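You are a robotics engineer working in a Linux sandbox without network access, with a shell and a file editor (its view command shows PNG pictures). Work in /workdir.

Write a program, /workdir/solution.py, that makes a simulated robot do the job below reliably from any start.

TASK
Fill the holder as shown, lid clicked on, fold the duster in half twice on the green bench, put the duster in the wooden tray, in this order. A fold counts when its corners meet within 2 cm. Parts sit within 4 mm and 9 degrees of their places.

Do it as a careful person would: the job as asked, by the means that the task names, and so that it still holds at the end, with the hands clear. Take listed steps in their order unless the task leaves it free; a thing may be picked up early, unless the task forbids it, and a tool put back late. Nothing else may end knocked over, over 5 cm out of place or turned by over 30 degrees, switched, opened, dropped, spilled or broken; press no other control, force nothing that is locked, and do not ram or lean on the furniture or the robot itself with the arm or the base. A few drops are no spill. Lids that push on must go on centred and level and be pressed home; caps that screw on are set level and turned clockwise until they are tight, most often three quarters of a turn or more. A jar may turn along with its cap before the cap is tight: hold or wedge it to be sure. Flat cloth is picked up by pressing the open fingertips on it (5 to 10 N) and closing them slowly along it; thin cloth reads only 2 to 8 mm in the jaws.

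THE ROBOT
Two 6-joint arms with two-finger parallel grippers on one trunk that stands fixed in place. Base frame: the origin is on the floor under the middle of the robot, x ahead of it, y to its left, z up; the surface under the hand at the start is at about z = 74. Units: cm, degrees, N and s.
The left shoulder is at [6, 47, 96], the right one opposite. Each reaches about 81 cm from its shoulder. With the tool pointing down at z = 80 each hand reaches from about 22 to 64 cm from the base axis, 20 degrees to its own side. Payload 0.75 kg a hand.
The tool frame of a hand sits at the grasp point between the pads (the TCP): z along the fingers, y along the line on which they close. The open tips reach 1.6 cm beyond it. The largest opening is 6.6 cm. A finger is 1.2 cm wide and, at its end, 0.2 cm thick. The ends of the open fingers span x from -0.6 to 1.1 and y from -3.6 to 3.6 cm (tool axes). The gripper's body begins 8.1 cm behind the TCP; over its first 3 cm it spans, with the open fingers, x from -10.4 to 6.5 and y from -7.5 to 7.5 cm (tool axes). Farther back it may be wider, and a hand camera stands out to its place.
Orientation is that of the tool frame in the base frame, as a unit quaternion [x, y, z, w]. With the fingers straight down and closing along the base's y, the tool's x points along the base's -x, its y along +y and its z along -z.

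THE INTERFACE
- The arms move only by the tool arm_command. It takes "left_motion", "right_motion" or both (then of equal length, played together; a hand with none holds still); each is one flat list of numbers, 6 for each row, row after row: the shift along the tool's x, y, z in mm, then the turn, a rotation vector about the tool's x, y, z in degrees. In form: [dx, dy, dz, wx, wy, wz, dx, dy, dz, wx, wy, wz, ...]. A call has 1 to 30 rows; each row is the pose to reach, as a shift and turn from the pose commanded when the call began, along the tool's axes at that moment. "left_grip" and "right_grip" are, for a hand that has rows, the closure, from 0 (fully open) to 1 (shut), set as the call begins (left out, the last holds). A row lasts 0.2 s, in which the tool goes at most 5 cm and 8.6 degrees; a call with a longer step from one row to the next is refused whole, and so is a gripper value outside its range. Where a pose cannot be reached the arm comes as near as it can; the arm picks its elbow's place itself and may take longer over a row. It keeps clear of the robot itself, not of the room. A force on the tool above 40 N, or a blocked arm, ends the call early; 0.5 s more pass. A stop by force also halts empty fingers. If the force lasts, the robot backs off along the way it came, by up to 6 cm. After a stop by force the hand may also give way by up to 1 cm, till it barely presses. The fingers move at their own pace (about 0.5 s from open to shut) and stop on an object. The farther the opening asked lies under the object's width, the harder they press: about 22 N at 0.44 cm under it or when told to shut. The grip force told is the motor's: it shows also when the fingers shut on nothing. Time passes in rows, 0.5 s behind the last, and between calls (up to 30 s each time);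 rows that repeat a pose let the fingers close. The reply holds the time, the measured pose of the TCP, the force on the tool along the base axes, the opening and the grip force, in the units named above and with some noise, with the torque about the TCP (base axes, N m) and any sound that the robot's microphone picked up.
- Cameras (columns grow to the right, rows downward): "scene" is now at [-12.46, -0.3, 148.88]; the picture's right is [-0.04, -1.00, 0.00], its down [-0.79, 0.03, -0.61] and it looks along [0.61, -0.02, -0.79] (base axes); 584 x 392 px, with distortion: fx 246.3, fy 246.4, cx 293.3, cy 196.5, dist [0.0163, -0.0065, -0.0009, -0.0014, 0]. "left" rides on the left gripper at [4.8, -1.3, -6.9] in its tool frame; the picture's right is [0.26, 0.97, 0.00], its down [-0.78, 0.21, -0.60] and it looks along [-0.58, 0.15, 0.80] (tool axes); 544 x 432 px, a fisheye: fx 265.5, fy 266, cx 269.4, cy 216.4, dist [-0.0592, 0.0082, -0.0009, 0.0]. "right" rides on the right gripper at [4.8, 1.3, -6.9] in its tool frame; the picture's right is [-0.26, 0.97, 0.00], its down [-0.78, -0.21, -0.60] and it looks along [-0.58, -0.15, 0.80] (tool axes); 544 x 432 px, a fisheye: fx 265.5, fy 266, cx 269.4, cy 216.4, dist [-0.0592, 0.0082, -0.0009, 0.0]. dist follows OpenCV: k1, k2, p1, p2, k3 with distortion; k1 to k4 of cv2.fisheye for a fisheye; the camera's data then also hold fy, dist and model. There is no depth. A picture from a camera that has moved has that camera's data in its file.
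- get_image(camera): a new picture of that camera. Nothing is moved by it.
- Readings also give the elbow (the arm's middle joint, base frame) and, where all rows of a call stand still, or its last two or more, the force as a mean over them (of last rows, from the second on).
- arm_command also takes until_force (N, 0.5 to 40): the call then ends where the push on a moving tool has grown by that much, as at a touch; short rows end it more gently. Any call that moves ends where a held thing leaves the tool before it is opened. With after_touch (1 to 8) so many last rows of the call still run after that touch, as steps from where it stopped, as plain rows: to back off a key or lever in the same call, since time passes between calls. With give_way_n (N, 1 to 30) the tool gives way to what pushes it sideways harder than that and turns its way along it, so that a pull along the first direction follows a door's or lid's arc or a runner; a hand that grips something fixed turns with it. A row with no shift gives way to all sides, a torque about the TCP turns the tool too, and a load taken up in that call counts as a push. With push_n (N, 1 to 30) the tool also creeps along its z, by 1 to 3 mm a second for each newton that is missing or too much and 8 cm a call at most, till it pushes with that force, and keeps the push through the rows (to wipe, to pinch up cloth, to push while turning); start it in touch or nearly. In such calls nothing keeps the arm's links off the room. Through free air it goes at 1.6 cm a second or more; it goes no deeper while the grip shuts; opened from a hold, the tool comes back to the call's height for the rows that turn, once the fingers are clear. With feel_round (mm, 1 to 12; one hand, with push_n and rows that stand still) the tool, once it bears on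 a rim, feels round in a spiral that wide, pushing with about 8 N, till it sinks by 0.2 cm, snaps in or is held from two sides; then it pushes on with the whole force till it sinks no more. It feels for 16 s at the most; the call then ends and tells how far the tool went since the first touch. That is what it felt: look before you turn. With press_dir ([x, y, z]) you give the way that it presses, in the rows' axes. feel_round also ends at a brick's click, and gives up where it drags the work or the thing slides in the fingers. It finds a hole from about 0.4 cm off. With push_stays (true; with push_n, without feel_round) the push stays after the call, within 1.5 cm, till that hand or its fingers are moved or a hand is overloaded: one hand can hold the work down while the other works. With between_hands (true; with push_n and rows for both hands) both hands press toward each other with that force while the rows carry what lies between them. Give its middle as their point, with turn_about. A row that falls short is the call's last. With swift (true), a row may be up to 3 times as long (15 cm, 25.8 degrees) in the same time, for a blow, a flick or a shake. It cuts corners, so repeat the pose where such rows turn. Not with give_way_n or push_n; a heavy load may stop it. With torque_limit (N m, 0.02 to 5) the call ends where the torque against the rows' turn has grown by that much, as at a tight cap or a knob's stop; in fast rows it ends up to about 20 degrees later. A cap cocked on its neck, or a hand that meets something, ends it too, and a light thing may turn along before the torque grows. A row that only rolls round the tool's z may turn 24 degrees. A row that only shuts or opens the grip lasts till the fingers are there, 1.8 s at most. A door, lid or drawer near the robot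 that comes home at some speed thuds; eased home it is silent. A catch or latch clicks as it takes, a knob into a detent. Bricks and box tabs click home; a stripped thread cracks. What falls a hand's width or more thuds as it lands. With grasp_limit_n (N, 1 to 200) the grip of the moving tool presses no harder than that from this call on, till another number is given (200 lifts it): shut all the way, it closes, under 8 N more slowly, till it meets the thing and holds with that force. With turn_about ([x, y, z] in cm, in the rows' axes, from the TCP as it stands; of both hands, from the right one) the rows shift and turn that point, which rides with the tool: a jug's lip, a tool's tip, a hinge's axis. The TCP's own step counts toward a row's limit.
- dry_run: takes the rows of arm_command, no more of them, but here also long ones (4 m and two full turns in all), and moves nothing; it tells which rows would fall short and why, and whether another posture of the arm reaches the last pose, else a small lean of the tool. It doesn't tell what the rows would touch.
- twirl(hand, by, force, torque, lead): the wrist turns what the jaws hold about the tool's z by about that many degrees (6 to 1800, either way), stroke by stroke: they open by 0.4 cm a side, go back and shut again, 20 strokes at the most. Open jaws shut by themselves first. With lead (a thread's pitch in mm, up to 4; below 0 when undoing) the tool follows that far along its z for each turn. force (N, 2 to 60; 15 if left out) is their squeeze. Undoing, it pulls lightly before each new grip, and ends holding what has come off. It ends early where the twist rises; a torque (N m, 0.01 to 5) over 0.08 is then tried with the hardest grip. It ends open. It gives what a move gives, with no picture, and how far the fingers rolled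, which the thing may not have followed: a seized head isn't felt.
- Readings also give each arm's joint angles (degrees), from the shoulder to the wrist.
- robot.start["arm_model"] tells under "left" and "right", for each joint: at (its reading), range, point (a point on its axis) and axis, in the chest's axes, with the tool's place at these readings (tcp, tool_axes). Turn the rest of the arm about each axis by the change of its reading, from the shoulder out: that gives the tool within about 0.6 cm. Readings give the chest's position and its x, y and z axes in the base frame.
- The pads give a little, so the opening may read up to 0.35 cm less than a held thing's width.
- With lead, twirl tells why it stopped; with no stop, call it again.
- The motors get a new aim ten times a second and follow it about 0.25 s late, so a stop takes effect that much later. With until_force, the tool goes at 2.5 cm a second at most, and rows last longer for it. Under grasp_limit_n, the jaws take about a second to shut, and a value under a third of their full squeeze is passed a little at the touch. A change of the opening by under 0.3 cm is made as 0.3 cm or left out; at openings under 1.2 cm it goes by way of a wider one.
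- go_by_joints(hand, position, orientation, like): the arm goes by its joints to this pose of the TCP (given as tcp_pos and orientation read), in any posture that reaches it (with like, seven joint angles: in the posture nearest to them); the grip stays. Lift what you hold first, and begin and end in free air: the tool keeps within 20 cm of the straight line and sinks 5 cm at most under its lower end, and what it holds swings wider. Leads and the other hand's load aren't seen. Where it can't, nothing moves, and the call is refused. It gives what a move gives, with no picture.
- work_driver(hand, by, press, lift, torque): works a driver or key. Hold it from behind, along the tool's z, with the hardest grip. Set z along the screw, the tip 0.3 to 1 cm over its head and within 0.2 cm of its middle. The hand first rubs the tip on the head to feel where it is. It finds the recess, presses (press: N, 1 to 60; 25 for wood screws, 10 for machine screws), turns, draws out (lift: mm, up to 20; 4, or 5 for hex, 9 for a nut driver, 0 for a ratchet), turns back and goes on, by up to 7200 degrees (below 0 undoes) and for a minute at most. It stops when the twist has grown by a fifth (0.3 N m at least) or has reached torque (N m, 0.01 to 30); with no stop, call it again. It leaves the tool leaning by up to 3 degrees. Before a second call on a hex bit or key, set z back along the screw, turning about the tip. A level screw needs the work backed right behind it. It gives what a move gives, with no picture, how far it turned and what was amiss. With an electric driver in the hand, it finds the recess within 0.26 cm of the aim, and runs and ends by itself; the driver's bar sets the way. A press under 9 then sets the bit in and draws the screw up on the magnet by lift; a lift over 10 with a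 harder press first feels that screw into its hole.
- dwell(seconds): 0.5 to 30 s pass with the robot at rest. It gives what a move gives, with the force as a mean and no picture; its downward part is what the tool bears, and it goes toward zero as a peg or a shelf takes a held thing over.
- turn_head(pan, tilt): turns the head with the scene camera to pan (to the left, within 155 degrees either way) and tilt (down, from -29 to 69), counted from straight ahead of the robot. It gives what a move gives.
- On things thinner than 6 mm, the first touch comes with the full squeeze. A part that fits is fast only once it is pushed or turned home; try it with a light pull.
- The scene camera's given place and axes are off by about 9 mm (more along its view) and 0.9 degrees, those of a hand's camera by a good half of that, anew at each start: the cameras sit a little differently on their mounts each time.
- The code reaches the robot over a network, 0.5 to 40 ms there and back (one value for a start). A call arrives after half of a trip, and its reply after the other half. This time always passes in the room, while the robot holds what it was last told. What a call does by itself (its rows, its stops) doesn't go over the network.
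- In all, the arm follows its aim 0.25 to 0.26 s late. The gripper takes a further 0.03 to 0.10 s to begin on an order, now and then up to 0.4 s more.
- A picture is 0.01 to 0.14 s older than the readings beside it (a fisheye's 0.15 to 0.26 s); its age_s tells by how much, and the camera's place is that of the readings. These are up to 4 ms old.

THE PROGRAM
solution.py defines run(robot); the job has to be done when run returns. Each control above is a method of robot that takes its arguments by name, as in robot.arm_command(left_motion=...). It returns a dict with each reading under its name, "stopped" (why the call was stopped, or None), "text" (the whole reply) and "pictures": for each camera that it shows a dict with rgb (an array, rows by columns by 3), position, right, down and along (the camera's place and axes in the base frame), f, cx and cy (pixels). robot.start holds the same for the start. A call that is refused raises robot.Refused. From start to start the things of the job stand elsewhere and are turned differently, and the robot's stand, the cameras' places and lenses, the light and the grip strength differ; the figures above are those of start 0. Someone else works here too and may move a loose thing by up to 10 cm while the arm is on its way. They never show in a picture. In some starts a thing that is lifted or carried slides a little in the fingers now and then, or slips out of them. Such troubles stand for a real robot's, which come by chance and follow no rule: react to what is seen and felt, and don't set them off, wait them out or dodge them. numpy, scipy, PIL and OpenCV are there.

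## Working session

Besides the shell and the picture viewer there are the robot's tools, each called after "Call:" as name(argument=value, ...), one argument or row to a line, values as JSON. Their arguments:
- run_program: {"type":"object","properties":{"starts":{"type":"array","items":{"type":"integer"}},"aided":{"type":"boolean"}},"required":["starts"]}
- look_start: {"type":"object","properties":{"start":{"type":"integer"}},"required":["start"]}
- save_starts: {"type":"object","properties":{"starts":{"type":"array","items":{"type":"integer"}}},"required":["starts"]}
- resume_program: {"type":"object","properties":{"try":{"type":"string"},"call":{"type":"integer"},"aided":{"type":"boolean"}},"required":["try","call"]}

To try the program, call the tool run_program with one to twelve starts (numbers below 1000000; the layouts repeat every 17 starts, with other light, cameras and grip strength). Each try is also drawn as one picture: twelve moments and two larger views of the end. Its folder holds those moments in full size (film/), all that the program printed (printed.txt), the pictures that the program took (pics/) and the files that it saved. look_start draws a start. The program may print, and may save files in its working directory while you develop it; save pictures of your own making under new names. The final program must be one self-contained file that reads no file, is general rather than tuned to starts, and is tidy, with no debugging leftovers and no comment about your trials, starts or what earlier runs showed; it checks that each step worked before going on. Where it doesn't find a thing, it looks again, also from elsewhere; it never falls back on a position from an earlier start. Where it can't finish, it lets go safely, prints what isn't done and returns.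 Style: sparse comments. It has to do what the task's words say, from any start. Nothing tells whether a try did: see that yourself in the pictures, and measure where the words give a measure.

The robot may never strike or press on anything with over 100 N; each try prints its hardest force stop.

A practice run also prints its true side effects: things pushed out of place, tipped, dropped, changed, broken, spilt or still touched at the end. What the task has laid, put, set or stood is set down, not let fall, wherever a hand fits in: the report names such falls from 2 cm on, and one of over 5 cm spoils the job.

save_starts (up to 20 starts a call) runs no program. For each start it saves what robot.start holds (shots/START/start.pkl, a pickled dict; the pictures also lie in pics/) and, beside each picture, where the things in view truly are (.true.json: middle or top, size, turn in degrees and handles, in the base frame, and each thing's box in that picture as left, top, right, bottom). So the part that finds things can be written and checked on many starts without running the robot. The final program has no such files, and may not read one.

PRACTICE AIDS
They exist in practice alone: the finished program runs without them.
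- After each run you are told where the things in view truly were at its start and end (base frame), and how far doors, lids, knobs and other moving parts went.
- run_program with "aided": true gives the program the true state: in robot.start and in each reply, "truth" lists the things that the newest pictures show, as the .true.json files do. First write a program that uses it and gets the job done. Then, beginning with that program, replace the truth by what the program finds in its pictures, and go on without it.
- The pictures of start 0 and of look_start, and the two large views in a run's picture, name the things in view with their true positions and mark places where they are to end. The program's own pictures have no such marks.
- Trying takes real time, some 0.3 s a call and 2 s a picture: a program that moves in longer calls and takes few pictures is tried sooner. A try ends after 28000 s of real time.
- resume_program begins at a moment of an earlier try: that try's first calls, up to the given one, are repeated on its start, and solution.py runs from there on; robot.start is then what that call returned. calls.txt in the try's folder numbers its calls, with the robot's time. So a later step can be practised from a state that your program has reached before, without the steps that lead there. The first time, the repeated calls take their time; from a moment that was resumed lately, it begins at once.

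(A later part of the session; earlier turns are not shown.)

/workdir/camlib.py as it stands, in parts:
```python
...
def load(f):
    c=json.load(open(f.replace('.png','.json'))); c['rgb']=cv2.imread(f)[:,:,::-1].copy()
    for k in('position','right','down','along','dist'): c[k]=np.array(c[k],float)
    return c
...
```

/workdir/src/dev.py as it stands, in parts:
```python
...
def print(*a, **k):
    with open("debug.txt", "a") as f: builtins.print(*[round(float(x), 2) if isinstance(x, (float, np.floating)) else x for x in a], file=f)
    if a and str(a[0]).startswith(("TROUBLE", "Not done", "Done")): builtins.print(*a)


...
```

```bash
cd /workdir && cat src/core.py src/cell.py
```

```text
"""Fills the polish holder, folds the duster twice and lays it in the tray (cm, degrees, N)."""
import itertools

import cv2
import numpy as np
from scipy.spatial import cKDTree
from scipy.spatial.transform import Rotation

BENCH = 74.0
AHEAD, LEFT, UP = np.eye(3)
OPEN = 6.6
TIP = 1.65


class Trouble(Exception):
    """A step that could not be done."""


class Setback(Trouble):
    """A step that went wrong and is worth another try."""


# ---------------------------------------------------------------- geometry

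def turn(vector):
    return cv2.Rodrigues(np.radians(np.asarray(vector, float)))[0]


def turn_of(matrix):
    return Rotation.from_matrix(matrix).as_rotvec(degrees=True)


def unit(v):
    v = np.asarray(v, float)
    return v / (np.linalg.norm(v, axis=-1, keepdims=True) + 1e-12)


def heading(v):
    return float(np.degrees(np.arctan2(v[1], v[0])))


def wrap(angle, period=360.0):
    return (angle + period / 2) % period - period / 2


class Pose:
    def __init__(self, p=(0, 0, 0), R=None):
        self.p = np.array(p, float)
        self.R = np.eye(3) if R is None else np.array(R, float)

    def __matmul__(self, other):
        return Pose(self(other.p), self.R @ other.R)

    def __call__(self, points):
        return np.asarray(points, float) @ self.R.T + self.p

    def inverse(self):
        return Pose(-self.R.T @ self.p, self.R.T)

    def shifted(self, shift):
        return Pose(self.p + shift, self.R)

    def at_height(self, z):
        return Pose([self.p[0], self.p[1], z], self.R)

    def nudged(self, x):
        return Pose(self.p + x[:3], turn(x[3:6]) @ self.R)

    def toward(self, other, share):
        spin = turn_of(other.R @ self.R.T)
        return Pose(self.p + share * (other.p - self.p), turn(share * spin) @ self.R)

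    def gap(self, other):
        return np.linalg.norm(other.p - self.p), np.linalg.norm(turn_of(other.R @ self.R.T))


def standing(x, y, yaw=0.0, z=BENCH):
    return Pose([x, y, z], turn([0, 0, yaw]))


def downward(yaw=0.0, lean=0.0):
    """Tool axes with the fingers down, the camera facing yaw and the tips swung that way by lean."""
    return turn([0, 0, yaw]) @ turn([0, -lean, 0]) @ np.diag([-1.0, 1.0, -1.0])


def line(a, b, step=3.0):
    far, spin = a.gap(b)
    n = int(max(1, np.ceil(far / step), np.ceil(spin / 5.5)))
    return [a.toward(b, (i + 1) / n) for i in range(n)]


# ---------------------------------------------------------------- arms

JOINTS = [0, 1, 3, 4, 5, 6]
DEAD_BAND = np.array([0.27, 0.63, 0.38, 0.04, 0.04, 0.28])
SAG = np.array([0.0, -0.27, 0.0, 0.0, 0.0, 0.0])


class Arm:
    """Kinematics of one arm, with the joint and camera offsets that calibration finds."""

    def __init__(self, start, side):
        model = start["arm_model"][side]
        chest = Pose(start["chest position"], np.array(start["chest axes"]).T)
        self.side = side
        self.zero = np.array(model["at"])[JOINTS]
        self.limits = np.array(model["range"])[JOINTS]
        self.points = chest(np.array(model["point"])[JOINTS])
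        self.axes = unit(np.array(model["axis"])[JOINTS] @ chest.R.T)
        tool_axes = Rotation.from_matrix(np.array(model["tool_axes"]).T).as_matrix()
        self.tool = chest @ Pose(model["tcp"], tool_axes)
        self.shoulder = self.points[1]
        self.wrist = self.tool.inverse()(self.points[4])
        self.span = np.linalg.norm(np.diff(self.points[[1, 2, 4]], axis=0), axis=1).sum()
        self.offsets = np.zeros(6)
        self.lag = np.zeros(6)
        self.read(start)
        self.mount = self.forward(self.q).inverse() @ camera_pose(start["pictures"][side])
        self.eye = self.mount

    def read(self, reply):
        side = self.side
        told = Pose(reply[side + "_tcp_pos"], Rotation.from_quat(reply[side + "_orientation"]).as_matrix())
        self.q = self.solve(told, np.array(reply[side + "_joint angles"])[JOINTS])[0]
        self.width = reply[side + "_width"]
        self.force = np.array(reply.get(side + "_mean force", reply[side + "_wrist_force"]))

    def chain(self, q):
        frame, axes, points = Pose(), [], []
        for axis, point, angle in zip(self.axes, self.points, q - self.zero):
            axes.append(frame.R @ axis)
            points.append(frame(point))
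            R = turn(axis * angle)
            frame = frame @ Pose(point - R @ point, R)
        return frame @ self.tool, np.array(axes), np.array(points)

    def forward(self, q):
        return self.chain(q)[0]

    def solve(self, goal, q):
        q = np.array(q, float)
        for _ in range(40):
            pose, axes, points = self.chain(q)
            J = np.c_[np.cross(axes, pose.p - points), 10 * axes].T
            error = np.r_[goal.p - pose.p, 10 * np.radians(turn_of(goal.R @ pose.R.T))]
            if np.abs(error).max() < 2e-3:
                return q, True
            step = np.degrees(np.linalg.solve(J.T @ J + 0.02 * np.eye(6), J.T @ error))
            q += step * min(1.0, 20.0 / np.abs(step).max())
        return q, False

    @property
    def pose(self):
        return self.forward(self.q + self.offsets)

    def posture(self, pose, seed=None, easy=False):
        """Joint readings that put the tool at pose, or None; easy leaves room for corrections."""
        if not self.spans([pose], 0.0):
            return None
        if seed is None:
            waist = heading(pose.p - self.shoulder) - heading(self.tool.p - self.shoulder)
            seed = np.array([self.zero[0] + waist * self.axes[0][2], 25, 85, 0, 70, 0.0])
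            seed[5] = wrap(turn_of(self.forward(seed).R.T @ pose.R)[2] * (self.axes[5] @ self.tool.R[:, 2]))
        q, found = self.solve(pose, seed + self.offsets)
        q = q - self.offsets
        spare = np.array([8, 4, 8, 12, 12, 12]) if easy else 1.5
        inside = (q > self.limits[:, 0] + spare).all() and (q < self.limits[:, 1] - spare).all()
        return q if found and inside and q[2] > (26 if easy else 9) and q[4] > (18 if easy else 8) else None

    def spans(self, poses, spare=0.75):
        return all(np.linalg.norm(pose(self.wrist) - self.shoulder) < self.span - spare for pose in poses)

    def keeps_to(self, poses):
        """Whether the arm can go through the poses without changing its posture."""
        q = None
        for pose in poses:
            q = self.posture(pose, q)
            if q is None or np.abs(q - self.limits.mean(1))[-1] > np.ptp(self.limits[-1]) / 2 - 10:
                return False
        return True

    def joint_path(self, poses, q=None):
        path, q = [], self.q if q is None else q
        for pose in poses:
            q = self.posture(pose, q)
            if q is None:
                raise Trouble(f"the {self.side} hand can't reach {pose.p.round(1)}")
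            path.append(q)
        return path

    def rows(self, path, settle):
        """Rows that lead each joint by its dead band, so that the tool itself follows the path."""
        last, lead, aims = self.q, np.zeros(6), []
        for q in path:
            lead = np.where(np.abs(q - last) > 0.02, np.sign(q - last) * DEAD_BAND, lead)
            aims.append(q + lead)
            last = q
        if settle:
            aims += [aims[-1], aims[-1], last]
        return self.aiming(aims)

    def aiming(self, aims):
        base = self.forward(self.q + self.lag + SAG).inverse()
        steps = [base @ self.forward(aim + SAG) for aim in aims]
        self.aim = aims[-1]
        return [float(v) for s in steps for v in np.r_[10 * s.p, turn_of(s.R)]]


def camera_pose(picture):
    axes = np.array([picture["right"], picture["down"], picture["along"]]).T
    return Pose(picture["position"], Rotation.from_matrix(axes).as_matrix())


class Rig:
    def __init__(self, robot):
        self.robot = robot
        self.left, self.right = Arm(robot.start, "left"), Arm(robot.start, "right")
        self.arms = (self.left, self.right)
        self.heard = ""

    def call(self, control, **arguments):
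        try:
            reply = getattr(self.robot, control)(**arguments)
        except self.robot.Refused as refusal:
            raise Trouble(f"{control} was refused: {refusal}")
        for arm in self.arms:
            arm.read(reply)
        self.heard += str(reply.get("heard") or "")
        return reply

    def play(self, paths, settle=True, pressing=False, **options):
        """Runs joint paths of equal length; pressing keeps what the arms fell short as their lag."""
        count = len(next(iter(paths.values())))
        for first in range(0, count, 26):
            final = first + 26 >= count
            motions = {arm.side + "_motion": arm.rows(path[first:first + 26], settle and final)
                       for arm, path in paths.items()}
            before = {arm: arm.q for arm in paths}
            reply = self.call("arm_command", **motions, **options)
            for arm, path in paths.items():
                if reply["stopped"]:
                    arm.lag = np.clip(arm.q - before[arm], -DEAD_BAND, DEAD_BAND)
                elif pressing or not (settle and final):
                    arm.lag = arm.aim - arm.q
                else:
                    arm.lag = np.clip(0.4 * (arm.aim - arm.q), -0.2, 0.2)
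            if reply["stopped"]:
                break
        return reply

    def aim(self, arm, aims):
        """Gives the motors these angles as they are, to press with."""
        reply = self.call("arm_command", **{arm.side + "_motion": arm.aiming(aims)})
        arm.lag = np.zeros(6) if reply["stopped"] else arm.aim - arm.q
        return reply

    def follow(self, arm, poses, step=3.0, **options):
        path, last = [], arm.pose
        for pose in poses:
            path += line(last, pose, step)
            last = pose
        return self.play({arm: arm.joint_path(path)}, **options)

    def together(self, goals, step=1.5, **options):
        """Moves the hands through their lists of poses in step with each other."""
        paths = {arm: [arm.pose] for arm in goals}
        for poses in zip(*goals.values()):
            n = max(len(line(path[-1], pose, step)) for path, pose in zip(paths.values(), poses))
            for path, pose in zip(paths.values(), poses):
                path += [path[-1].toward(pose, (i + 1) / n) for i in range(n)]
        return self.play({arm: arm.joint_path(path[1:]) for arm, path in paths.items()}, **options)

    def go(self, arm, *poses, within=None, **options):
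        before = arm.force
        reply = self.follow(arm, poses, **options)
        for _ in range(4 if within else 0):
            far, spin = arm.pose.gap(poses[-1])
            if reply["stopped"] or far + spin / 8 < within or np.linalg.norm(arm.force - before) > 8:
                break
            reply = self.follow(arm, poses[-1:])
        return reply

    def grip(self, arms, width, **options):
        for arm in [arms] if isinstance(arms, Arm) else arms:
            options.update({arm.side + "_motion": [0.0] * 6, arm.side + "_grip": float(np.clip(1 - width / OPEN, 0, 1))})
        return self.call("arm_command", **options)

    def push(self, arm, force, rows, **options):
        """Bears straight down with that force while the rows stand still."""
        down = [float(v) for v in -UP @ arm.pose.R]
        reply = self.call("arm_command", **{arm.side + "_motion": [0.0] * 6 * rows}, push_n=force, press_dir=down, **options)
        arm.lag = np.zeros(6)
        return reply


# ---------------------------------------------------------------- the bench and what stands on it

HEADROOM = 89.5


def lattice(xs, ys, zs, spacing=1.1):
    axes = [np.linspace(low, high, 1 + int(np.ceil((high - low) / spacing))) for low, high in (xs, ys)]
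    return np.array(np.meshgrid(*axes, zs)).reshape(3, -1).T


def hand_points(width):
    """Points over the gripper, its camera and the wrist, in the tool frame."""
    levels = [row[2] for row in FINGER][::-1]
    xs, ys = (np.array([row[i] for row in FINGER])[::-1] for i in (0, 1))
    finger = np.array([[x, y + width / 2, z] for z in np.arange(TIP, -6.6, -0.68)
                       for x in np.linspace(*(np.interp(z, levels, column) for column in xs.T), 4)
                       for y in (np.interp(z, levels, column) for column in ys.T)])
    rail, lens = lattice((-1.8, 1.9), (-7.7, 7.7), [-7.1, -9.9]), lattice((4, 6.5), (-3, 3), [-6.6])
    bracket, box = lattice((-3.6, -2.5), (-2.6, 2.6), [-8.1]), lattice((-10.8, -5), (-2.7, 2.7), [-9.3])
    return np.vstack([finger, finger * (1, -1, 1), rail, lens, bracket, box, lattice((-11.5, 4), (-3, 3), [-12, -18], 3)])


def lying(part, spot, yaw):
    """The part on its side over spot, its top toward yaw."""
    R = turn([0, 0, yaw]) @ turn([0, 90, 0])
    return Pose(spot + part.radius * UP - part.height / 2 * R[:, 2], R)


def is_lying(pose):
    return pose.R[2, 2] < 0.7


class Cell:
    """What the robot knows of the bench, and the moves that keep clear of it."""

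    def __init__(self, robot):
        self.robot = robot
        self.rig = Rig(robot)
        self.holder, self.tray, self.leaflet = Holder(), Tray(), Leaflet()
        self.parts = make_parts()
        self.seated = []
        self.survey = None

    def bodies(self, *without):
        return [body for body in (self.holder, self.tray, self.leaflet, *self.parts)
                if body.pose is not None and body not in without]

    def clutter(self):
        return self.bodies(self.holder, self.tray, self.leaflet)

    def look(self, arm=None):
        camera = arm.side if arm else "scene"
        view = View(self.robot.get_image(camera=camera)["pictures"][camera], arm)
        if self.survey and not arm:
            view.pose = self.survey.head_pose(view)
        return view

    def clearance(self, poses, points, *without):
        spots = np.concatenate([pose(points) for pose in poses])
        gaps = [body.depth_outside(body.pose.inverse()(spots)).min() for body in self.bodies(*without)]
        trunk = np.maximum(spots[:, 0] - 19, spots[:, 2] - BENCH - 10).min()
        return min([trunk] + gaps)

    def leg(self, arm, q, goal, points, load, floor):
        """A joint path from q up, across and down, at the lowest height over floor that clears everything."""
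        start = arm.forward(q + arm.offsets)
        for height in np.arange(max(floor, min(start.p[2], goal.p[2])), 108, 1.0):
            up, over = (pose.at_height(max(height, pose.p[2])) for pose in (start, goal))
            first, last = arm.posture(up, q) if height > start.p[2] else q, arm.posture(over)
            if first is None or last is None:
                continue
            poses = [arm.forward(first + (last - first) * s + arm.offsets) for s in np.linspace(0, 1, 33)]
            far, spin = 32 * np.max([a.gap(b) for a, b in zip(poses, poses[1:])], 0)
            n = int(np.ceil(max(far / 3.5, spin / 6.5, np.abs(last - first).max() / 6, 1)))
            low = min(pose(points)[:, 2].min() for pose in poses)
            if low > max(BENCH + 1.2, floor - 3.5) and self.clearance(poses, points, load) > 1.3:
                rise = arm.joint_path(line(start, up), q) if height > start.p[2] + 0.3 else []
                fall = arm.joint_path(line(over, goal), last) if height > goal.p[2] + 0.3 else []
                return rise + [first + (last - first) * i / n for i in range(n + 1)] + fall

    def route(self, arm, goal, load, floor):
        """The direct way to goal, else one by a place nearer to the shoulder, where the arm can rise higher."""
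        points = hand_points(arm.width)
        if load:
            points = np.r_[points, load.held(load.solid())]
        path = self.leg(arm, arm.q, goal, points, load, floor)
        for end, yaw in [(end, yaw) for yaw in (0, 35, -35, 70, -70) for end in (goal, arm.pose)]:
            if path:
                return path
            via = end.shifted(11 * turn([0, 0, yaw]) @ unit((arm.shoulder - end.p) * (1, 1, 0)))
            if arm.posture(via) is not None and self.clearance(line(via.at_height(100), via, 1.5), points, load) > 1.3:
                first = self.leg(arm, arm.q, via, points, load, floor)
                second = first and self.leg(arm, first[-1], goal, points, load, floor)
                path = second and first + second
        raise Trouble(f"the {arm.side} hand has no clear way to {goal.p.round(1)}")

    def travel(self, arm, goal, load=None, floor=HEADROOM, **options):
        return self.rig.play({arm: self.route(arm, goal, load, floor)}, **options)

    def vantage(self, arm, spot, yaw=0.0, lean=0.0):
        """Moves to the nearest free pose to the one given, and takes a picture there."""
        back = unit((arm.shoulder - spot) * (1, 1, 0))
        for retreat in (0, 2, -2, 4, -4, 6, -6, 9, -9, 12, 16, 20):
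            pose = Pose(spot + retreat * back, downward(yaw, lean))
            if arm.posture(pose) is not None and self.clearance([pose], hand_points(OPEN)) > 2.5:
                self.travel(arm, pose)
                break
        return self.look(arm)

    def park(self, *arms):
        for arm in arms:
            self.travel(arm, Pose([30, 1.1 * arm.shoulder[1], 102], downward()))

    # ------------------------------------------------------------ first looks

    def find_fixture(self, body, view, xs, ys, yaws):
        others = self.bodies(body)
        score, pose = search(body, [view], xs, ys, [turn([0, 0, yaw]) for yaw in yaws], others=others)
        pose = search_near(body, [view], pose, 1.5, 0.5, range(-6, 7, 2), others)[1]
        fits = [Fit(body, [view], pose, [2, 2, 1.5, 1, 1, 5], reaches) for reaches in ((8, 6, 4, 3, 2, 1.5), (4, 3, 2, 1.5))]
        fit = max(fits, key=lambda fit: fit.support)
        print(body.name, round(score, 2), round(fit.support, 2), fit.pose.p)
        if score > 0.1 and fit.support > 0.5:
            body.pose = standing(*view.on_plane(fit.pose.p, BENCH)[:2], heading(fit.pose.R[:, 0]))

    def take_stock(self):
        rig = self.rig
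        unsure = [arm for arm in rig.arms if not find_eye(View(self.robot.start["pictures"][arm.side], arm))]
        self.park(*rig.arms)
        for arm in unsure:
            find_eye(self.look(arm))
        self.survey = Survey(rig.arms)
        for pan, tilt in ((0, 48), (15, 42), (-15, 55)):
            rig.call("turn_head", pan=pan, tilt=tilt)
            view = self.look()
            if self.holder.pose is None:
                self.find_fixture(self.holder, view, np.arange(30, 76), np.arange(-5, 66), range(-40, 41, 10))
            if self.tray.pose is None:
                self.find_fixture(self.tray, view, np.arange(28, 76, 1.5), np.arange(-72, 10, 1.5), range(-45, 45, 9))
            if self.leaflet.pose is None:
                self.find_fixture(self.leaflet, view, np.arange(45, 105, 1.5), np.arange(-10, 70, 2), range(-36, 37, 6))
            for landmark in self.bodies(self.leaflet):
                self.survey.sight(view, landmark)
            if self.holder.pose and self.tray.pose:
                return view
        raise Trouble("the holder or the tray is not to be seen")

    def calibrate(self, arm, own, other):
        """Learns the arm's errors from looks at its own landmark and at the other arm's."""
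        views, seen = [], 0
        for landmark, stations in (own, other):
            for x, y, z, yaw, lean in stations:
                views.append(self.vantage(arm, landmark.pose.p + (x, y, z), yaw, lean))
                if self.survey.sight(views[-1], landmark, rough=seen < 3):
                    seen += 1
                    self.survey.solve()
            if seen < 3:
                raise Trouble(f"the {arm.side} hand's camera can't make out the {landmark.name}")
        print(arm.side, seen, arm.offsets, self.survey.sizes.round(1))
        for view in views:
            view.refresh()
        return views

    # ------------------------------------------------------------ loose parts

    def refine(self, part, views, guess, settled=True):
        """How well the views bear out the part near guess, and its pose there (None if they don't)."""
        others = self.bodies(part, self.leaflet)
        fallen = is_lying(guess)
        spread = [0.5, 0.5, 0.2, 0.4, 0.4, 4 if fallen or part.symmetry else 0.01]
        if fallen and not settled:
            spread[2:5] = 0.6, 6, 6
        yaws = (-8, -4, 0, 4, 8) if fallen and not settled else (0,)
        score, pose = search_near(part, views, guess, 0.6, 0.15, yaws, [o for o in others if o in self.parts])
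        yaws = range(-45, 45, 15) if part.symmetry and not (fallen or settled) else (0,)
        starts = [guess] + [spun(part, pose, yaw) for yaw in yaws]
        fit = best_fit(Fit(part, views, start, spread, (5, 3, 2, 2), others, part.height / 2 * UP) for start in starts)
        print("  refine", part.name, score, fit.support, fit.expected, fit.pose.p, fit.pose.R[:, 2] if fallen else heading(fit.pose.R[:, 0]))
        return score + fit.support, fit.pose if score > 0 and fit.support > 0.4 and score + fit.support > 0.8 else None

    def locate(self, part, views):
        """Looks for the part on the bench and on the holder, standing or else lying."""
        part.pose, holder = None, self.holder
        x, y, _ = holder.pose.p
        spots = lattice((max(20, x - 40), x + 20), (y - 38, y + 34), [BENCH], 0.7)
        spots[holder.depth_outside(holder.pose.inverse()(spots + UP)) < 0, 2] += holder.height
        others = self.bodies(holder, self.leaflet)
        for other in others:
            spots = spots[other.depth_outside(other.pose.inverse()(spots + 0.6 * UP)) > 0.6 * part.radius]
        scores = appearance(part, np.eye(3), spots, views)[0]
        found = [self.refine(part, views, Pose(spots[scores.argmax()]), False)]
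        if found[0][0] < 1.25 and part.height > part.radius:
            green = np.mean([sample(view.likeness("green"), view.project(spots + part.radius * UP)) for view in views], 0)
            guesses = []
            for pose in (lying(part, 0, yaw) for yaw in range(0, 360, 12)):
                feet = spots[green < 0.6] + pose.p
                scores = appearance(part, pose.R, feet, views, others)[0]
                guesses.append((-scores.max(), Pose(feet[scores.argmax()], pose.R)))
            found += [self.refine(part, views, guess, False) for _, guess in sorted(guesses, key=lambda pair: pair[0])[:3]]
        pose = max(found, key=lambda pair: pair[0] * bool(pair[1]))[1]
        if pose and part.symmetry and is_lying(pose) and part.last_seen is not None:
            # A stick's ends look alike; its foot is the one nearer to where it stood.
            pose = min(pose, spun(part, pose, 180), key=lambda p: np.linalg.norm(p.p - part.last_seen))
        if pose:
            part.pose, part.last_seen = pose, pose.p

    def missing(self, parts, view):
        """Those of the parts that ought to show in the view, but don't."""
        gone = []
        for part in parts:
            others = [other for other in self.bodies(part) if other in self.parts]
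            share = appearance(part, part.pose.R, part.pose.p[None], [view], others)[1][0]
            score = search_near(part, [view], part.pose, 0.6, 0.3, others=others)[0]
            print("    review", part.name, share, score) if share > 0.3 and score < 0.3 else None
            if share > 0.4 and score < 0.0:
                gone.append(part)
        return gone
```

```bash
cd /workdir && cat src/fill.py src/t_all.py src/t_fold.py t30.py t36.py; cat runs/054_start3/debug.txt; head -20 runs/049_start3/debug.txt
```

```text
# ---------------------------------------------------------------- filling the holder

FLOOR = 1.0
LID_SEAT = 3.2
CONTACT = np.array([0.3, 0.0, TIP - 0.4])
# How high above its foot each part is gripped, and the opening that this reads.
GRIPS = {"tin": (3.1, 5.1), "lid": (0.8, 5.6), "bottle": (4.8, 3.5), "brush": (7.3, 2.15),
         "pale stick": (5.4, 1.5), "dark stick": (5.4, 1.5)}
LEANS = [0] + [sign * angle for angle in (12, 22, 30, 38, 45, 52, 60, 70, 90) for sign in (1, -1)]
OVERVIEW = [(-8, 0, 26, 0, -20), (-10, 12, 22, -20, -10), (-20, 0, 20, 0, 0), (-10, -12, 22, 20, -10)]


def opening(part, releasing=False):
    return min(OPEN, GRIPS[part.name][1] + (0.7 if releasing and part.symmetry else 1.8))


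def grasp(part, pose, axes):
    """The tool pose that grips the part at pose, with the tool's axes given in the part's frame."""
    raised = max(0.0, 1.05 - part.radius) if is_lying(pose) else 0.0
    return (pose @ Pose(GRIPS[part.name][0] * UP - axes @ CONTACT, axes)).shifted(raised * UP)


def backed_off(part, tool, share=1.0):
    """The tool drawn back from its grip till it is clear of the part."""
    return tool.shifted(-share * (part.height - GRIPS[part.name][0] + 2.5) * tool.R[:, 2])


def holding(part, pose, rise):
    """The tool pose that holds the part at rise above pose."""
    return pose.shifted(rise * UP) @ part.held.inverse()


class Filler:
    def __init__(self, cell):
        self.cell, self.rig, self.arm = cell, cell.rig, cell.rig.left
        self.tin, self.lid = cell.parts[:2]
        self.loose = list(cell.parts)
        self.views = []

    def seat(self, part, holder, entering=False):
        """The part's place; a stick enters tipped a little, which keeps the fingers off the brush."""
        if part is self.lid:
            return holder @ self.cell.holder.pose.inverse() @ self.tin.pose.shifted(LID_SEAT * UP)
        x, y, _ = Holder.sockets[part.name]
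        return holder @ Pose([x, y, FLOOR], turn([3.0 if entering and part.symmetry else 0, 0, 0]))

    # ------------------------------------------------------------ planning

    def best_axes(self, part, pose, width, lean, liked):
        """The room left and the tool's axes in the part's frame, for the best grip at pose with this lean."""
        points, choices = hand_points(width), [(-9, -9, 0)]
        beneath = self.tin if part is self.lid and self.tin not in self.loose and pose.p[2] > BENCH + 3 else None
        for yaw in range(0, 360, 90 if part.symmetry else 10):
            tool = grasp(part, pose, downward(yaw, lean))
            clear = backed_off(part, tool)
            if abs(tool.R[2, 1]) > (0.25 if part.symmetry else 0.09) or tool.R[2, 2] > -0.3:
                continue
            if all(self.arm.posture(step, easy=True) is not None for step in (tool, tool.shifted(4 * UP), clear.at_height(HEADROOM))):
                way = [tool, tool.shifted(3.5 * UP)] + line(tool, clear, 1.3) + line(clear, clear.at_height(HEADROOM), 2.0)
                room = min(self.cell.clearance(way, points, part, beneath), 4 * (tool(points)[:, 2].min() - BENCH) + 0.3)
                choices.append((min(room, 1.2) - abs(wrap(heading(tool.R[:, 1]) - 90 - liked)) / 300, room, yaw))
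        _, room, yaw = max(choices)
        return room, downward(yaw, lean)

    def plan(self, part, start, goal):
        """The tool's axes for the grip and the part's spin at the goal, leaning no more than need be."""
        best, choice = 0.1, None
        for lean in LEANS:
            room, taking = self.best_axes(part, start, opening(part), lean, 40)
            if room > best:
                spare, leaving = self.best_axes(part, goal, opening(part, True), lean, heading(self.cell.holder.pose.R[:, 1]))
                if min(room, spare + 0.4) > best:
                    best, choice = min(room, spare + 0.4), (taking, Pose(R=leaving @ taking.T))
                    print("  plan", lean, spare, room, heading(-(start.R @ taking)[:, 0]), heading(-leaving[:, 0]))
            if best > 0.55:
                break
        return choice

    def free_spots(self, part):
        """Places on the bare bench, well inside the arm's reach, the roomiest first."""
        spots = lattice((26, 60), self.cell.holder.pose.p[1] + np.array([-20, 25]), [BENCH], 2.0)
        spots = spots[np.abs(np.linalg.norm((spots - self.arm.shoulder)[:, :2], axis=1) - 43) < 9]
        around = spots[:, None] + 5 * ring(12)[0]
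        green = np.max([sample(view.likeness("green"), view.project(around)) for view in self.views], 0).mean(1)
        room = np.min([body.depth_outside(body.pose.inverse()(spots + UP)) for body in self.cell.bodies(part)], 0)
        merit = np.minimum(room, 14) - 30 * (1 - green)
        for _ in range(3):
            if merit.max() > 3:
                spot = spots[merit.argmax()]
                merit[np.linalg.norm(spots - spot, axis=1) < 8] = 0
                yield spot

    def staging(self, part, seat):
        """A pose on the bench that the part can be brought to, and seated from, and the plan to bring it there."""
        spots = list(self.free_spots(part))
        goals = [Pose(spot) for spot in spots]
        if is_lying(part.pose):
            goals += [lying(part, spot, heading(self.arm.shoulder - spot) + yaw) for yaw in (0, 45, -45, 90, -90) for spot in spots]
        for goal in goals:
            plan = self.plan(part, part.pose, goal)
            if plan and (any(self.plan(part, goal, Pose(spot)) for spot in spots) if is_lying(goal) else self.plan(part, goal, seat)):
                return goal, plan
        raise Setback(f"there is no room for the hand at the {part.name}")

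    # ------------------------------------------------------------ seeing

    def find_parts(self, views):
        self.views = views
        for part in self.loose:
            part.pose = None
        for part in self.loose:
            self.cell.locate(part, views)

    def overview(self):
        return [self.cell.vantage(self.arm, self.cell.holder.pose.p + row[:3], *row[3:]) for row in OVERVIEW]

    def holder_in(self, view):
        """Where the holder is as this view has it."""
        cell, known = self.cell, self.cell.holder.pose
        fit = Fit(cell.holder, [view], known, [0.3] * 6, (6, 4, 2.5, 2), cell.bodies(cell.holder, cell.leaflet),
                  known.inverse()(view.pose.p))
        return fit.pose if fit.support > 0.5 else known

    def measure(self, part):
        """Takes a picture, and from it how the part lies in the fingers if that has changed."""
        view = self.cell.look(self.arm)
        known, grip = view.tool @ part.held, part.held.inverse()(CONTACT)
        support = Fit(part, [view], known, [1e-3] * 6, (2,)).support
        if support < 0.75 * part.support:
            spread = [0.3] * 3 + [5] * 3
            fit = best_fit(Fit(part, [view], known, spread, reaches, pivot=grip) for reaches in ((8, 5, 3, 2, 2), (4, 3, 2, 2)))
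            print("    refit", support, fit.support, fit.expected)
            if fit.support > max(support + 0.15, 0.5) or part.support > 1:
                part.held, part.support = view.tool.inverse() @ fit.pose, fit.support
        part.pose = view.tool @ part.held
        print("  measure %.2f" % support, "held", part.held.p, (part.pose.R[:2, 2] * 57.3), DEV(self, part))
        return view

    def sits(self, part, views):
        """Whether the views show the part in its place; if so, that is taken as its pose."""
        cell = self.cell
        seat = self.seat(part, self.holder_in(views[0]) if len(views) == 1 else cell.holder.pose)
        spread = [0.3, 0.3, 0.5, 3, 3, 4 if part.symmetry else 0.01]
        others = cell.bodies(part, cell.leaflet)
        fit = best_fit(Fit(part, views, seat, spread, reaches, others) for reaches in ((8, 5, 3, 2, 2), (3, 2, 2)))
        miss = fit.pose.p - seat.p
        print("  seated", part.name, fit.support, miss, fit.pose.R[:2, 2] * 57.3, DEV(self, part))
        if fit.support < 0.45 or np.abs(miss).max() > 0.6 or fit.pose.R[2, 2] < 0.99:
            return False
        part.pose = self.seat(part, cell.holder.pose).shifted(np.clip(miss, -0.12, 0.12) * (1, 1, 0))
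        return True

    # ------------------------------------------------------------ handling

    def check_hold(self, part, reply=None):
        part.last_seen = (self.arm.pose @ part.held).p
        if abs(self.arm.width - GRIPS[part.name][1]) > 0.35 or reply and reply["stopped"]:
            raise Setback(f"the {part.name} is not held as it should be")

    def let_go(self, part):
        arm = self.arm
        self.rig.grip(arm, max(opening(part, True), min(arm.width + 0.7, OPEN)))
        for goal in (backed_off(part, arm.pose), arm.pose.shifted(6 * UP + 2 * unit(arm.shoulder - arm.pose.p))):
            if arm.posture(goal, arm.q) is not None:
                return self.rig.go(arm, goal, step=1.5)

    def pick(self, part, axes, wary):
        cell, arm, rig = self.cell, self.arm, self.rig
        rig.grip(arm, opening(part))
        cell.travel(arm, backed_off(part, grasp(part, part.pose, axes)).at_height(HEADROOM))
        for share in (0.85, 0.0, 0.0):
            view = cell.look(arm)
            others = [other for other in self.loose if other is not part and other.pose]
            part.pose = cell.refine(part, [view], part.pose)[1]
            if part.pose is None or wary and cell.missing(others, view):
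                raise Setback("the parts no longer stand where they stood")
            goal = backed_off(part, grasp(part, part.pose, axes), share)
            if rig.go(arm, goal, within=0.15, step=1.5, until_force=12)["stopped"]:
                raise Setback(f"the hand met something on its way to the {part.name}")
        rig.grip(arm, 0, grasp_limit_n=20)
        part.held, part.support = arm.pose.inverse() @ part.pose, np.inf
        print("  width", arm.width, "held", part.held.p)
        self.check_hold(part)
        self.check_hold(part, rig.go(arm, arm.pose.shifted(1.5 * UP), step=1.0))
        self.measure(part)

    def lower(self, part, pose):
        """Lowers the part toward pose till it touches, and tells how far above it that is."""
        # The lid is only laid on here; it is pressed home with the fingertips.
        rise = 0.2 if part is self.lid and pose.p[2] > BENCH + 3 else -0.4
        self.rig.go(self.arm, holding(part, pose, rise), step=0.15, until_force=6)
        self.check_hold(part)
        return (self.arm.pose @ part.held).p[2] - pose.p[2]

    def set_down(self, part, pose):
        self.check_hold(part, self.cell.travel(self.arm, holding(part, pose, 2.0), part, 0))
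        self.measure(part)
        self.check_hold(part, self.rig.go(self.arm, holding(part, pose, 1.0), within=0.2))
        self.lower(part, pose)
        self.let_go(part)

    def insert(self, part, spin):
        cell, arm, rig = self.cell, self.arm, self.rig
        depth = self.tin.height - LID_SEAT if part is self.lid else Holder.height - FLOOR

        def see_seat():
            return self.seat(part, self.holder_in(self.measure(part)), True) @ spin

        self.check_hold(part, cell.travel(arm, holding(part, self.seat(part, cell.holder.pose, True) @ spin, depth + 2.0), part, 0))
        for attempt in range(4):
            seat = see_seat()
            for tries in range(8):
                self.check_hold(part, rig.go(arm, holding(part, seat, depth + 0.45)))
                seat = see_seat()
                miss = part.pose.p - seat.p
                print("    off", miss)
                if np.hypot(*miss[:2]) < 0.1 + 0.015 * tries and miss[2] < depth + 0.75:
                    break
            if self.lower(part, seat) > 0.45:
                rig.push(arm, 6, 5, feel_round=4)
                print("  felt", (arm.pose @ part.held).p - seat.p, arm.force)
            if see_seat().p[2] + 0.45 > part.pose.p[2]:
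                return self.let_go(part)
            rig.go(arm, arm.pose.shifted(1.2 * UP))
        raise Setback(f"the {part.name} does not go in")

    def press_lid(self):
        arm, rig = self.arm, self.rig
        R = arm.pose.R
        touch = Pose(self.lid.pose.p + self.lid.height * UP - R @ (CONTACT[0], 0, TIP), R)
        rig.grip(arm, 0)
        rig.go(arm, touch.shifted(1.2 * UP), within=0.2)
        early, rig.heard = rig.heard, ""
        rig.go(arm, touch.shifted(-0.6 * UP), step=0.15, until_force=6)
        for force in (14, 22, 30):
            rig.push(arm, force, 10)
            print("  pushed", force, arm.force, arm.pose.p - touch.p, DEV(self, self.lid))
            if "snap" in rig.heard:
                break
        rig.go(arm, touch.shifted(3.0 * UP), step=1.0)
        if "snap" not in early + rig.heard:
            raise Setback("the lid has not clicked on")

    def install(self, part, wary):
        if part.pose is None:
            raise Setback(f"the {part.name} is not to be seen")
        seat = self.seat(part, self.cell.holder.pose, True)
        plan = None if is_lying(part.pose) else self.plan(part, part.pose, seat)
        if not plan:
            goal, (axes, spin) = self.staging(part, seat)
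            print("  staging", goal.p, goal.R[:, 2])
            self.pick(part, axes, wary)
            self.set_down(part, goal @ spin)
            raise Setback(f"the {part.name} has to be taken anew")
        self.pick(part, plan[0], wary)
        self.rig.heard = ""
        self.insert(part, plan[1])
        if not self.sits(part, [self.cell.look(self.arm)]):
            raise Setback(f"the {part.name} is not in its place")
        if part is self.lid:
            self.press_lid()

    def fill(self, views):
        cell, arm = self.cell, self.arm
        self.find_parts(views)
        setbacks = 0
        while self.loose:
            part = self.loose[0]
            print(part.name, "#", cell.robot.n)
            try:
                self.install(part, setbacks == 0)
                self.loose.remove(part)
                setbacks = 0
            except Setback as setback:
                print("  SETBACK", setback, "#", cell.robot.n, arm.width)
                setbacks += 1
                if setbacks > 7:
                    raise
                if arm.pose.p[2] < HEADROOM - 1:
                    self.let_go(part)
                self.rig.grip(arm, OPEN)
                part.pose = None
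                self.find_parts(self.overview())
        views = self.overview()
        for part in cell.parts:
            self.sits(part, views)


def run(robot):
    spy = Spy(robot); t0 = time.time()
    try:
        cell = Cell(spy)
        views = prepare(cell)
        Filler(cell).fill(views)
        cell.park(cell.rig.left)
        dump_state(cell, 'filled.pkl'); print('time', time.time() - t0)
        f = Folder(cell)
        f.fold_first(); dump_state(cell, 'f1.pkl')
        f.fold_second(); dump_state(cell, 'f2.pkl')
        f.stow()
    except Trouble as e:
        print("TROUBLE", e)
    finally:
        print('time', time.time() - t0)
        spy.save()


def run(robot):
    spy = Spy(robot); t0 = time.time()
    try:
        cell = Cell(spy)
        views = prepare(cell)
        cell.park(cell.rig.left)
        dump_state(cell, 'filled.pkl'); print('time', time.time() - t0)
        f = Folder(cell)
        f.fold_first(); dump_state(cell, 'f1.pkl')
        f.fold_second(); dump_state(cell, 'f2.pkl')
        f.stow()
    except Trouble as e:
        print("TROUBLE", e)
    finally:
        print('time', time.time() - t0)
        spy.save()
import pickle,numpy as np,json,glob,time,sys
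import solution
from solution import *
from builtins import print
solution.print=lambda *a,**k:None
class Fake:
    def __init__(s,st): s.start=st
def make(s):
    st=pickle.load(open(f'shots/{s}/start.pkl','rb'))
    T=json.load(open(glob.glob(f'shots/{s}/pics/*scene*.true.json')[0])); T=T.get('things',T) if isinstance(T,dict) else T
    D={t['name']:t for t in T}; c=Cell(Fake(st)); b=[t['top'] for t in T if t['name']=='green bench'][0]
    v=View(st['pictures']['scene'])
    c.holder.pose=standing(b[0]-10,b[1]+34)
    t=D['wooden tray']; c.tray.pose=standing(*(t.get('centre') or t['top'])[:2],t['yaw'])
    for p in c.parts:
        x,y,_=Holder.sockets.get(p.name,Holder.sockets['tin']); p.pose=c.holder.pose@Pose([x,y,1 if p.name!='lid' else 4.2])
    f=Folder(c); f.view=v; f.side=34.3; edge=c.holder.pose.p[0]-31
    def is_free(frame,xs,ys):
        spots=frame(lattice(xs,ys,[0.],1.)); return spots[:,0].min()>edge+0.3 and c.clearance([Pose(1.5*UP)],spots)>0.8
    f.is_free=is_free
    C=np.array(D['duster']['own_corners']); C[:,2]=74
    return f,c,C
if __name__=='__main__':
  for s in ([int(a) for a in sys.argv[1:]] or range(17)):
    f,c,C=make(s); t0=time.time()
    try:
        sh,l,h=f.plan_first(C); half=17.15; t1=time.time()
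        e,l2,h2=f.plan_second(*(l([[dx,half,0],[dx,-half,0]]) for dx in (0.5,half)))
        q=8.57; fr,tool=f.plan_tow(l2@Pose(q*AHEAD),e*LEFT*(q-2)+q*AHEAD)
        print(s,c.holder.pose.p[:2],'shift',sh[:2],'land',l.p[:2],DESC(h),'| horn',e,l2.p[:2],DESC(h2),'tow',DESC({0:tool}),round(heading(fr[-1].R[:,0])),'%.0fs'%(t1-t0))
    except Trouble as e: print(s,c.holder.pose.p[:2],e,'%.0fs'%(time.time()-t0))
import pickle,numpy as np,sys,cv2,solution
from solution import *
from builtins import print
def views(d,state=None):
    D=pickle.load(open(d+'/log.pkl','rb'))
    class Fake: pass
    S=D['state'] or pickle.load(open(d+'/filled.pkl','rb'))
    spy=Fake(); spy.start=D['start']; cell=load_state(spy,S)
    for i,(n,kw,r) in enumerate(D['log']):
        if n=='get_image':
            c=kw['camera']; arm={'left':cell.rig.left,'right':cell.rig.right}.get(c)
            def mk():
                v=View(r['pictures'][c],arm)
                if not arm: v.pose=cell.survey.head_pose(v)
                return v
            yield i+1,c,mk,r,cell
        elif 'left_tcp_pos' in r:
            for a in cell.rig.arms: a.read(r)
if __name__=='__main__':
  o=[]
  for d,ns in (('runs/044_start13',(264,286,300,301,310,311)),('runs/043_start14',(9,36,39)),('runs/044_start4',(213,234,243))):
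    for n,c,mk,r,cell in views(d):
        if n in ns:
            v=mk(); t=v.tones
            im=np.dstack([np.clip(t[...,1]*160,0,255),np.clip(t[...,1]*160,0,255)*0+v.likeness('yellow')*255,np.clip(t[...,0]*400,0,255)]).astype(np.uint8)
            y=(v.likeness('yellow')>0.5)&(t[...,1]>0.45)&(v.free>0)
            print(d[-8:],n,c,np.percentile(t[y],[5,50,95],axis=0).T.round(2).tolist())
            g=np.clip((t[...,1]-0.6*t[...,0])*200+40,0,255).astype(np.uint8)
            o.append(cv2.resize(cv2.applyColorMap(g,cv2.COLORMAP_TURBO),(340,270)))
  cv2.imwrite('pics/a.png',np.vstack([np.hstack(o[i:i+4]) for i in range(0,12,4)]))
holder 0.61 0.98 [49.31 35.09 72.12]
tray 0.74 1.0 [ 45.91 -36.68  71.93]
leaflet 0.71 0.97 [69.63 34.07 73.24]
   #18 {'right hand out of reach, approached as far as the arm can': 'row 1 (row 1: joint 2 at its end (1 is at the shoulder); short by 1.1 cm and 6.0 degrees)'} 
TROUBLE the right hand has no clear way to [33.8 13.9 92. ]
time 49.33
holder 0.63 0.98 [49.29 35.04 72.19]
tray 0.74 1.0 [ 45.89 -36.69  71.95]
leaflet 0.72 0.97 [69.66 34.05 73.24]
right 8 [-0.64  0.05 -0.06  1.1  -1.01  1.51] [1.  0.7 0.9 0.2 0.6 1.1 1.5 1.7 0.5 0.6]
left 7 [ 0.14  0.08 -0.19 -0.99 -0.24 -0.85] [0.9 0.6 0.9 0.3 0.7 1.1 1.7 1.7 0.5 0.6 0.6 0.7 0.8 0.7 0.9 0.6 1.4]
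time 116.32
41 outline [[22.2, 17.2], [24.8, -16.8], [58.2, -13.8], [55.0, 20.0]] area 1178 ext 33.2 34.0
    true [[20.8,17.4],[24.1,-16.8],[58.1,-14.1],[54.8,20.0]] top 74.2 w 6.6 6.6 pairs 34.1 all 48.8
landings [array([29.5, -4. ]), array([31., -4.]), array([29.5, -2.5])]
plan [0. 0. 0.] [29.5 -4.  74. ] [(-85, 0), (95, 0)]
  left ends [21.29 14.64 55.58 17.56] 34.42 spot [38.46 15.86]
  right ends [ 58.13 -11.33  24.06 -14.22] 34.19 spot [ 41.16 -13.53]
   bear 0 [-0.   -0.17  0.14] tilt 0.12 F [ 0.38 -0.67 10.62]
   bear 0 [-0.14 -0.09  0.05] tilt 0.07 F [-0.02  0.25  5.16]
55 pinched [[23.0,17.8],[25.9,-16.5],[55.9,-14.5],[52.7,19.8]] top 75.7 w 0.18 0.2 pairs 30.1 all 46.1
  halves [array([14.54, 14.54]), array([14.76, 14.37])]
  halves [array([12.22, 12.61]), array([12.29, 12.44])]
63 hanging [[25.2,14.1,76.5],[24.8,-20.2,76.7],[25.3,-20.9,76.8],[25.3,13.3,76.9]] top 93.6 w 0.18 0.18 pairs 0.9 all 35.0
70 outline [[29.0, 13.8], [30.0, -20.5], [47.8, -20.5], [47.0, 13.2]] area 620 ext 17.9 34.0
    true [[29.0,14.2],[29.2,-20.3,74.2],[30.2,-20.8],[30.2,13.2]] top 75.6 w 3.28 3.3 pairs 1.6 all 35.0
```

```bash
cd /workdir && python - <<'E'
import pickle,numpy as np
np.set_printoptions(precision=1,suppress=True,linewidth=200)
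for d in ('054_start3','049_start3'):
    D=pickle.load(open(f'runs/{d}/log.pkl','rb'))
    print(d, D['start']['arm_model']['right']['range'])
    for i,(n,kw,r) in enumerate(D['log'][:22]):
        if 'right_joint angles' in r and 'right_motion' in kw: print(i+1,n,len(kw['right_motion'])//6,r['right_joint angles'],r['right_tcp_pos'])
E
```

```text
054_start3 [[-175.0, 175.0], [-104.0, 70.0], [0.0, 0.0], [2.0, 178.0], [-175.0, 175.0], [-105.0, 126.0], [-175.0, 175.0]]
2 arm_command 26 [-12.1, -21.9, 0.0, 120.0, 1.2, 81.9, -12.3] [29.6, -51.63, 101.85]
5 arm_command 11 [16.3, 8.3, 0.0, 92.6, 3.0, 89.8, 15.7] [40.28, -35.94, 99.51]
7 arm_command 13 [29.7, 16.9, 0.0, 87.1, -1.3, 77.5, 67.8] [43.54, -26.09, 95.75]
9 arm_command 22 [2.0, 6.4, 0.0, 101.3, -0.8, 73.2, -39.7] [43.52, -45.92, 96.05]
11 arm_command 29 [20.3, 19.5, 0.0, 86.8, -1.0, 75.1, 108.1] [47.33, -32.06, 93.88]
13 arm_command 19 [29.1, -13.8, 0.0, 138.7, -11.8, 42.8, 34.2] [31.54, -35.96, 90.13]
15 arm_command 20 [45.0, 36.3, 0.0, 70.2, -17.7, 87.2, 125.6] [43.47, -18.16, 89.69]
17 arm_command 26 [55.1, 67.2, 0.0, 12.4, 7.7, 80.4, -20.6] [41.73, 8.87, 88.98]
18 arm_command 4 [55.1, 67.4, 0.0, 12.9, 7.9, 80.2, -20.9] [41.64, 8.86, 88.47]
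049_start3 [[-175.0, 175.0], [-104.0, 70.0], [0.0, 0.0], [2.0, 178.0], [-175.0, 175.0], [-105.0, 126.0], [-175.0, 175.0]]
2 arm_command 26 [-12.3, -21.9, 0.0, 120.1, 1.2, 81.8, -12.3] [29.58, -51.7, 101.84]
5 arm_command 11 [16.6, 8.3, 0.0, 92.6, 2.9, 89.7, 15.9] [40.26, -35.75, 99.54]
7 arm_command 13 [29.7, 16.9, 0.0, 87.0, -1.0, 77.7, 67.7] [43.55, -26.03, 95.86]
9 arm_command 22 [1.9, 6.3, 0.0, 101.5, -0.6, 73.1, -40.1] [43.46, -45.94, 96.04]
11 arm_command 29 [20.3, 19.3, 0.0, 87.0, -1.1, 75.0, 108.0] [47.29, -32.17, 93.93]
13 arm_command 19 [29.1, -13.8, 0.0, 138.6, -12.1, 42.9, 34.7] [31.58, -36.02, 90.12]
15 arm_command 20 [44.8, 36.5, 0.0, 69.4, -17.4, 87.2, 125.1] [43.68, -17.98, 89.76]
17 arm_command 26 [54.9, 53.5, 0.0, 39.2, 8.5, 67.9, -23.1] [40.7, 7.15, 88.99]
18 arm_command 4 [55.4, 53.5, 0.0, 38.3, 9.6, 67.2, -29.2] [40.23, 8.11, 89.67]
20 arm_command 12 [68.6, 52.1, 0.0, 38.9, -9.5, 67.5, 18.1] [32.44, 12.07, 90.87]
22 arm_command 26 [-3.2, -13.2, 0.0, 110.9, 0.0, 80.8, -10.9] [35.12, -48.64, 102.59]
```

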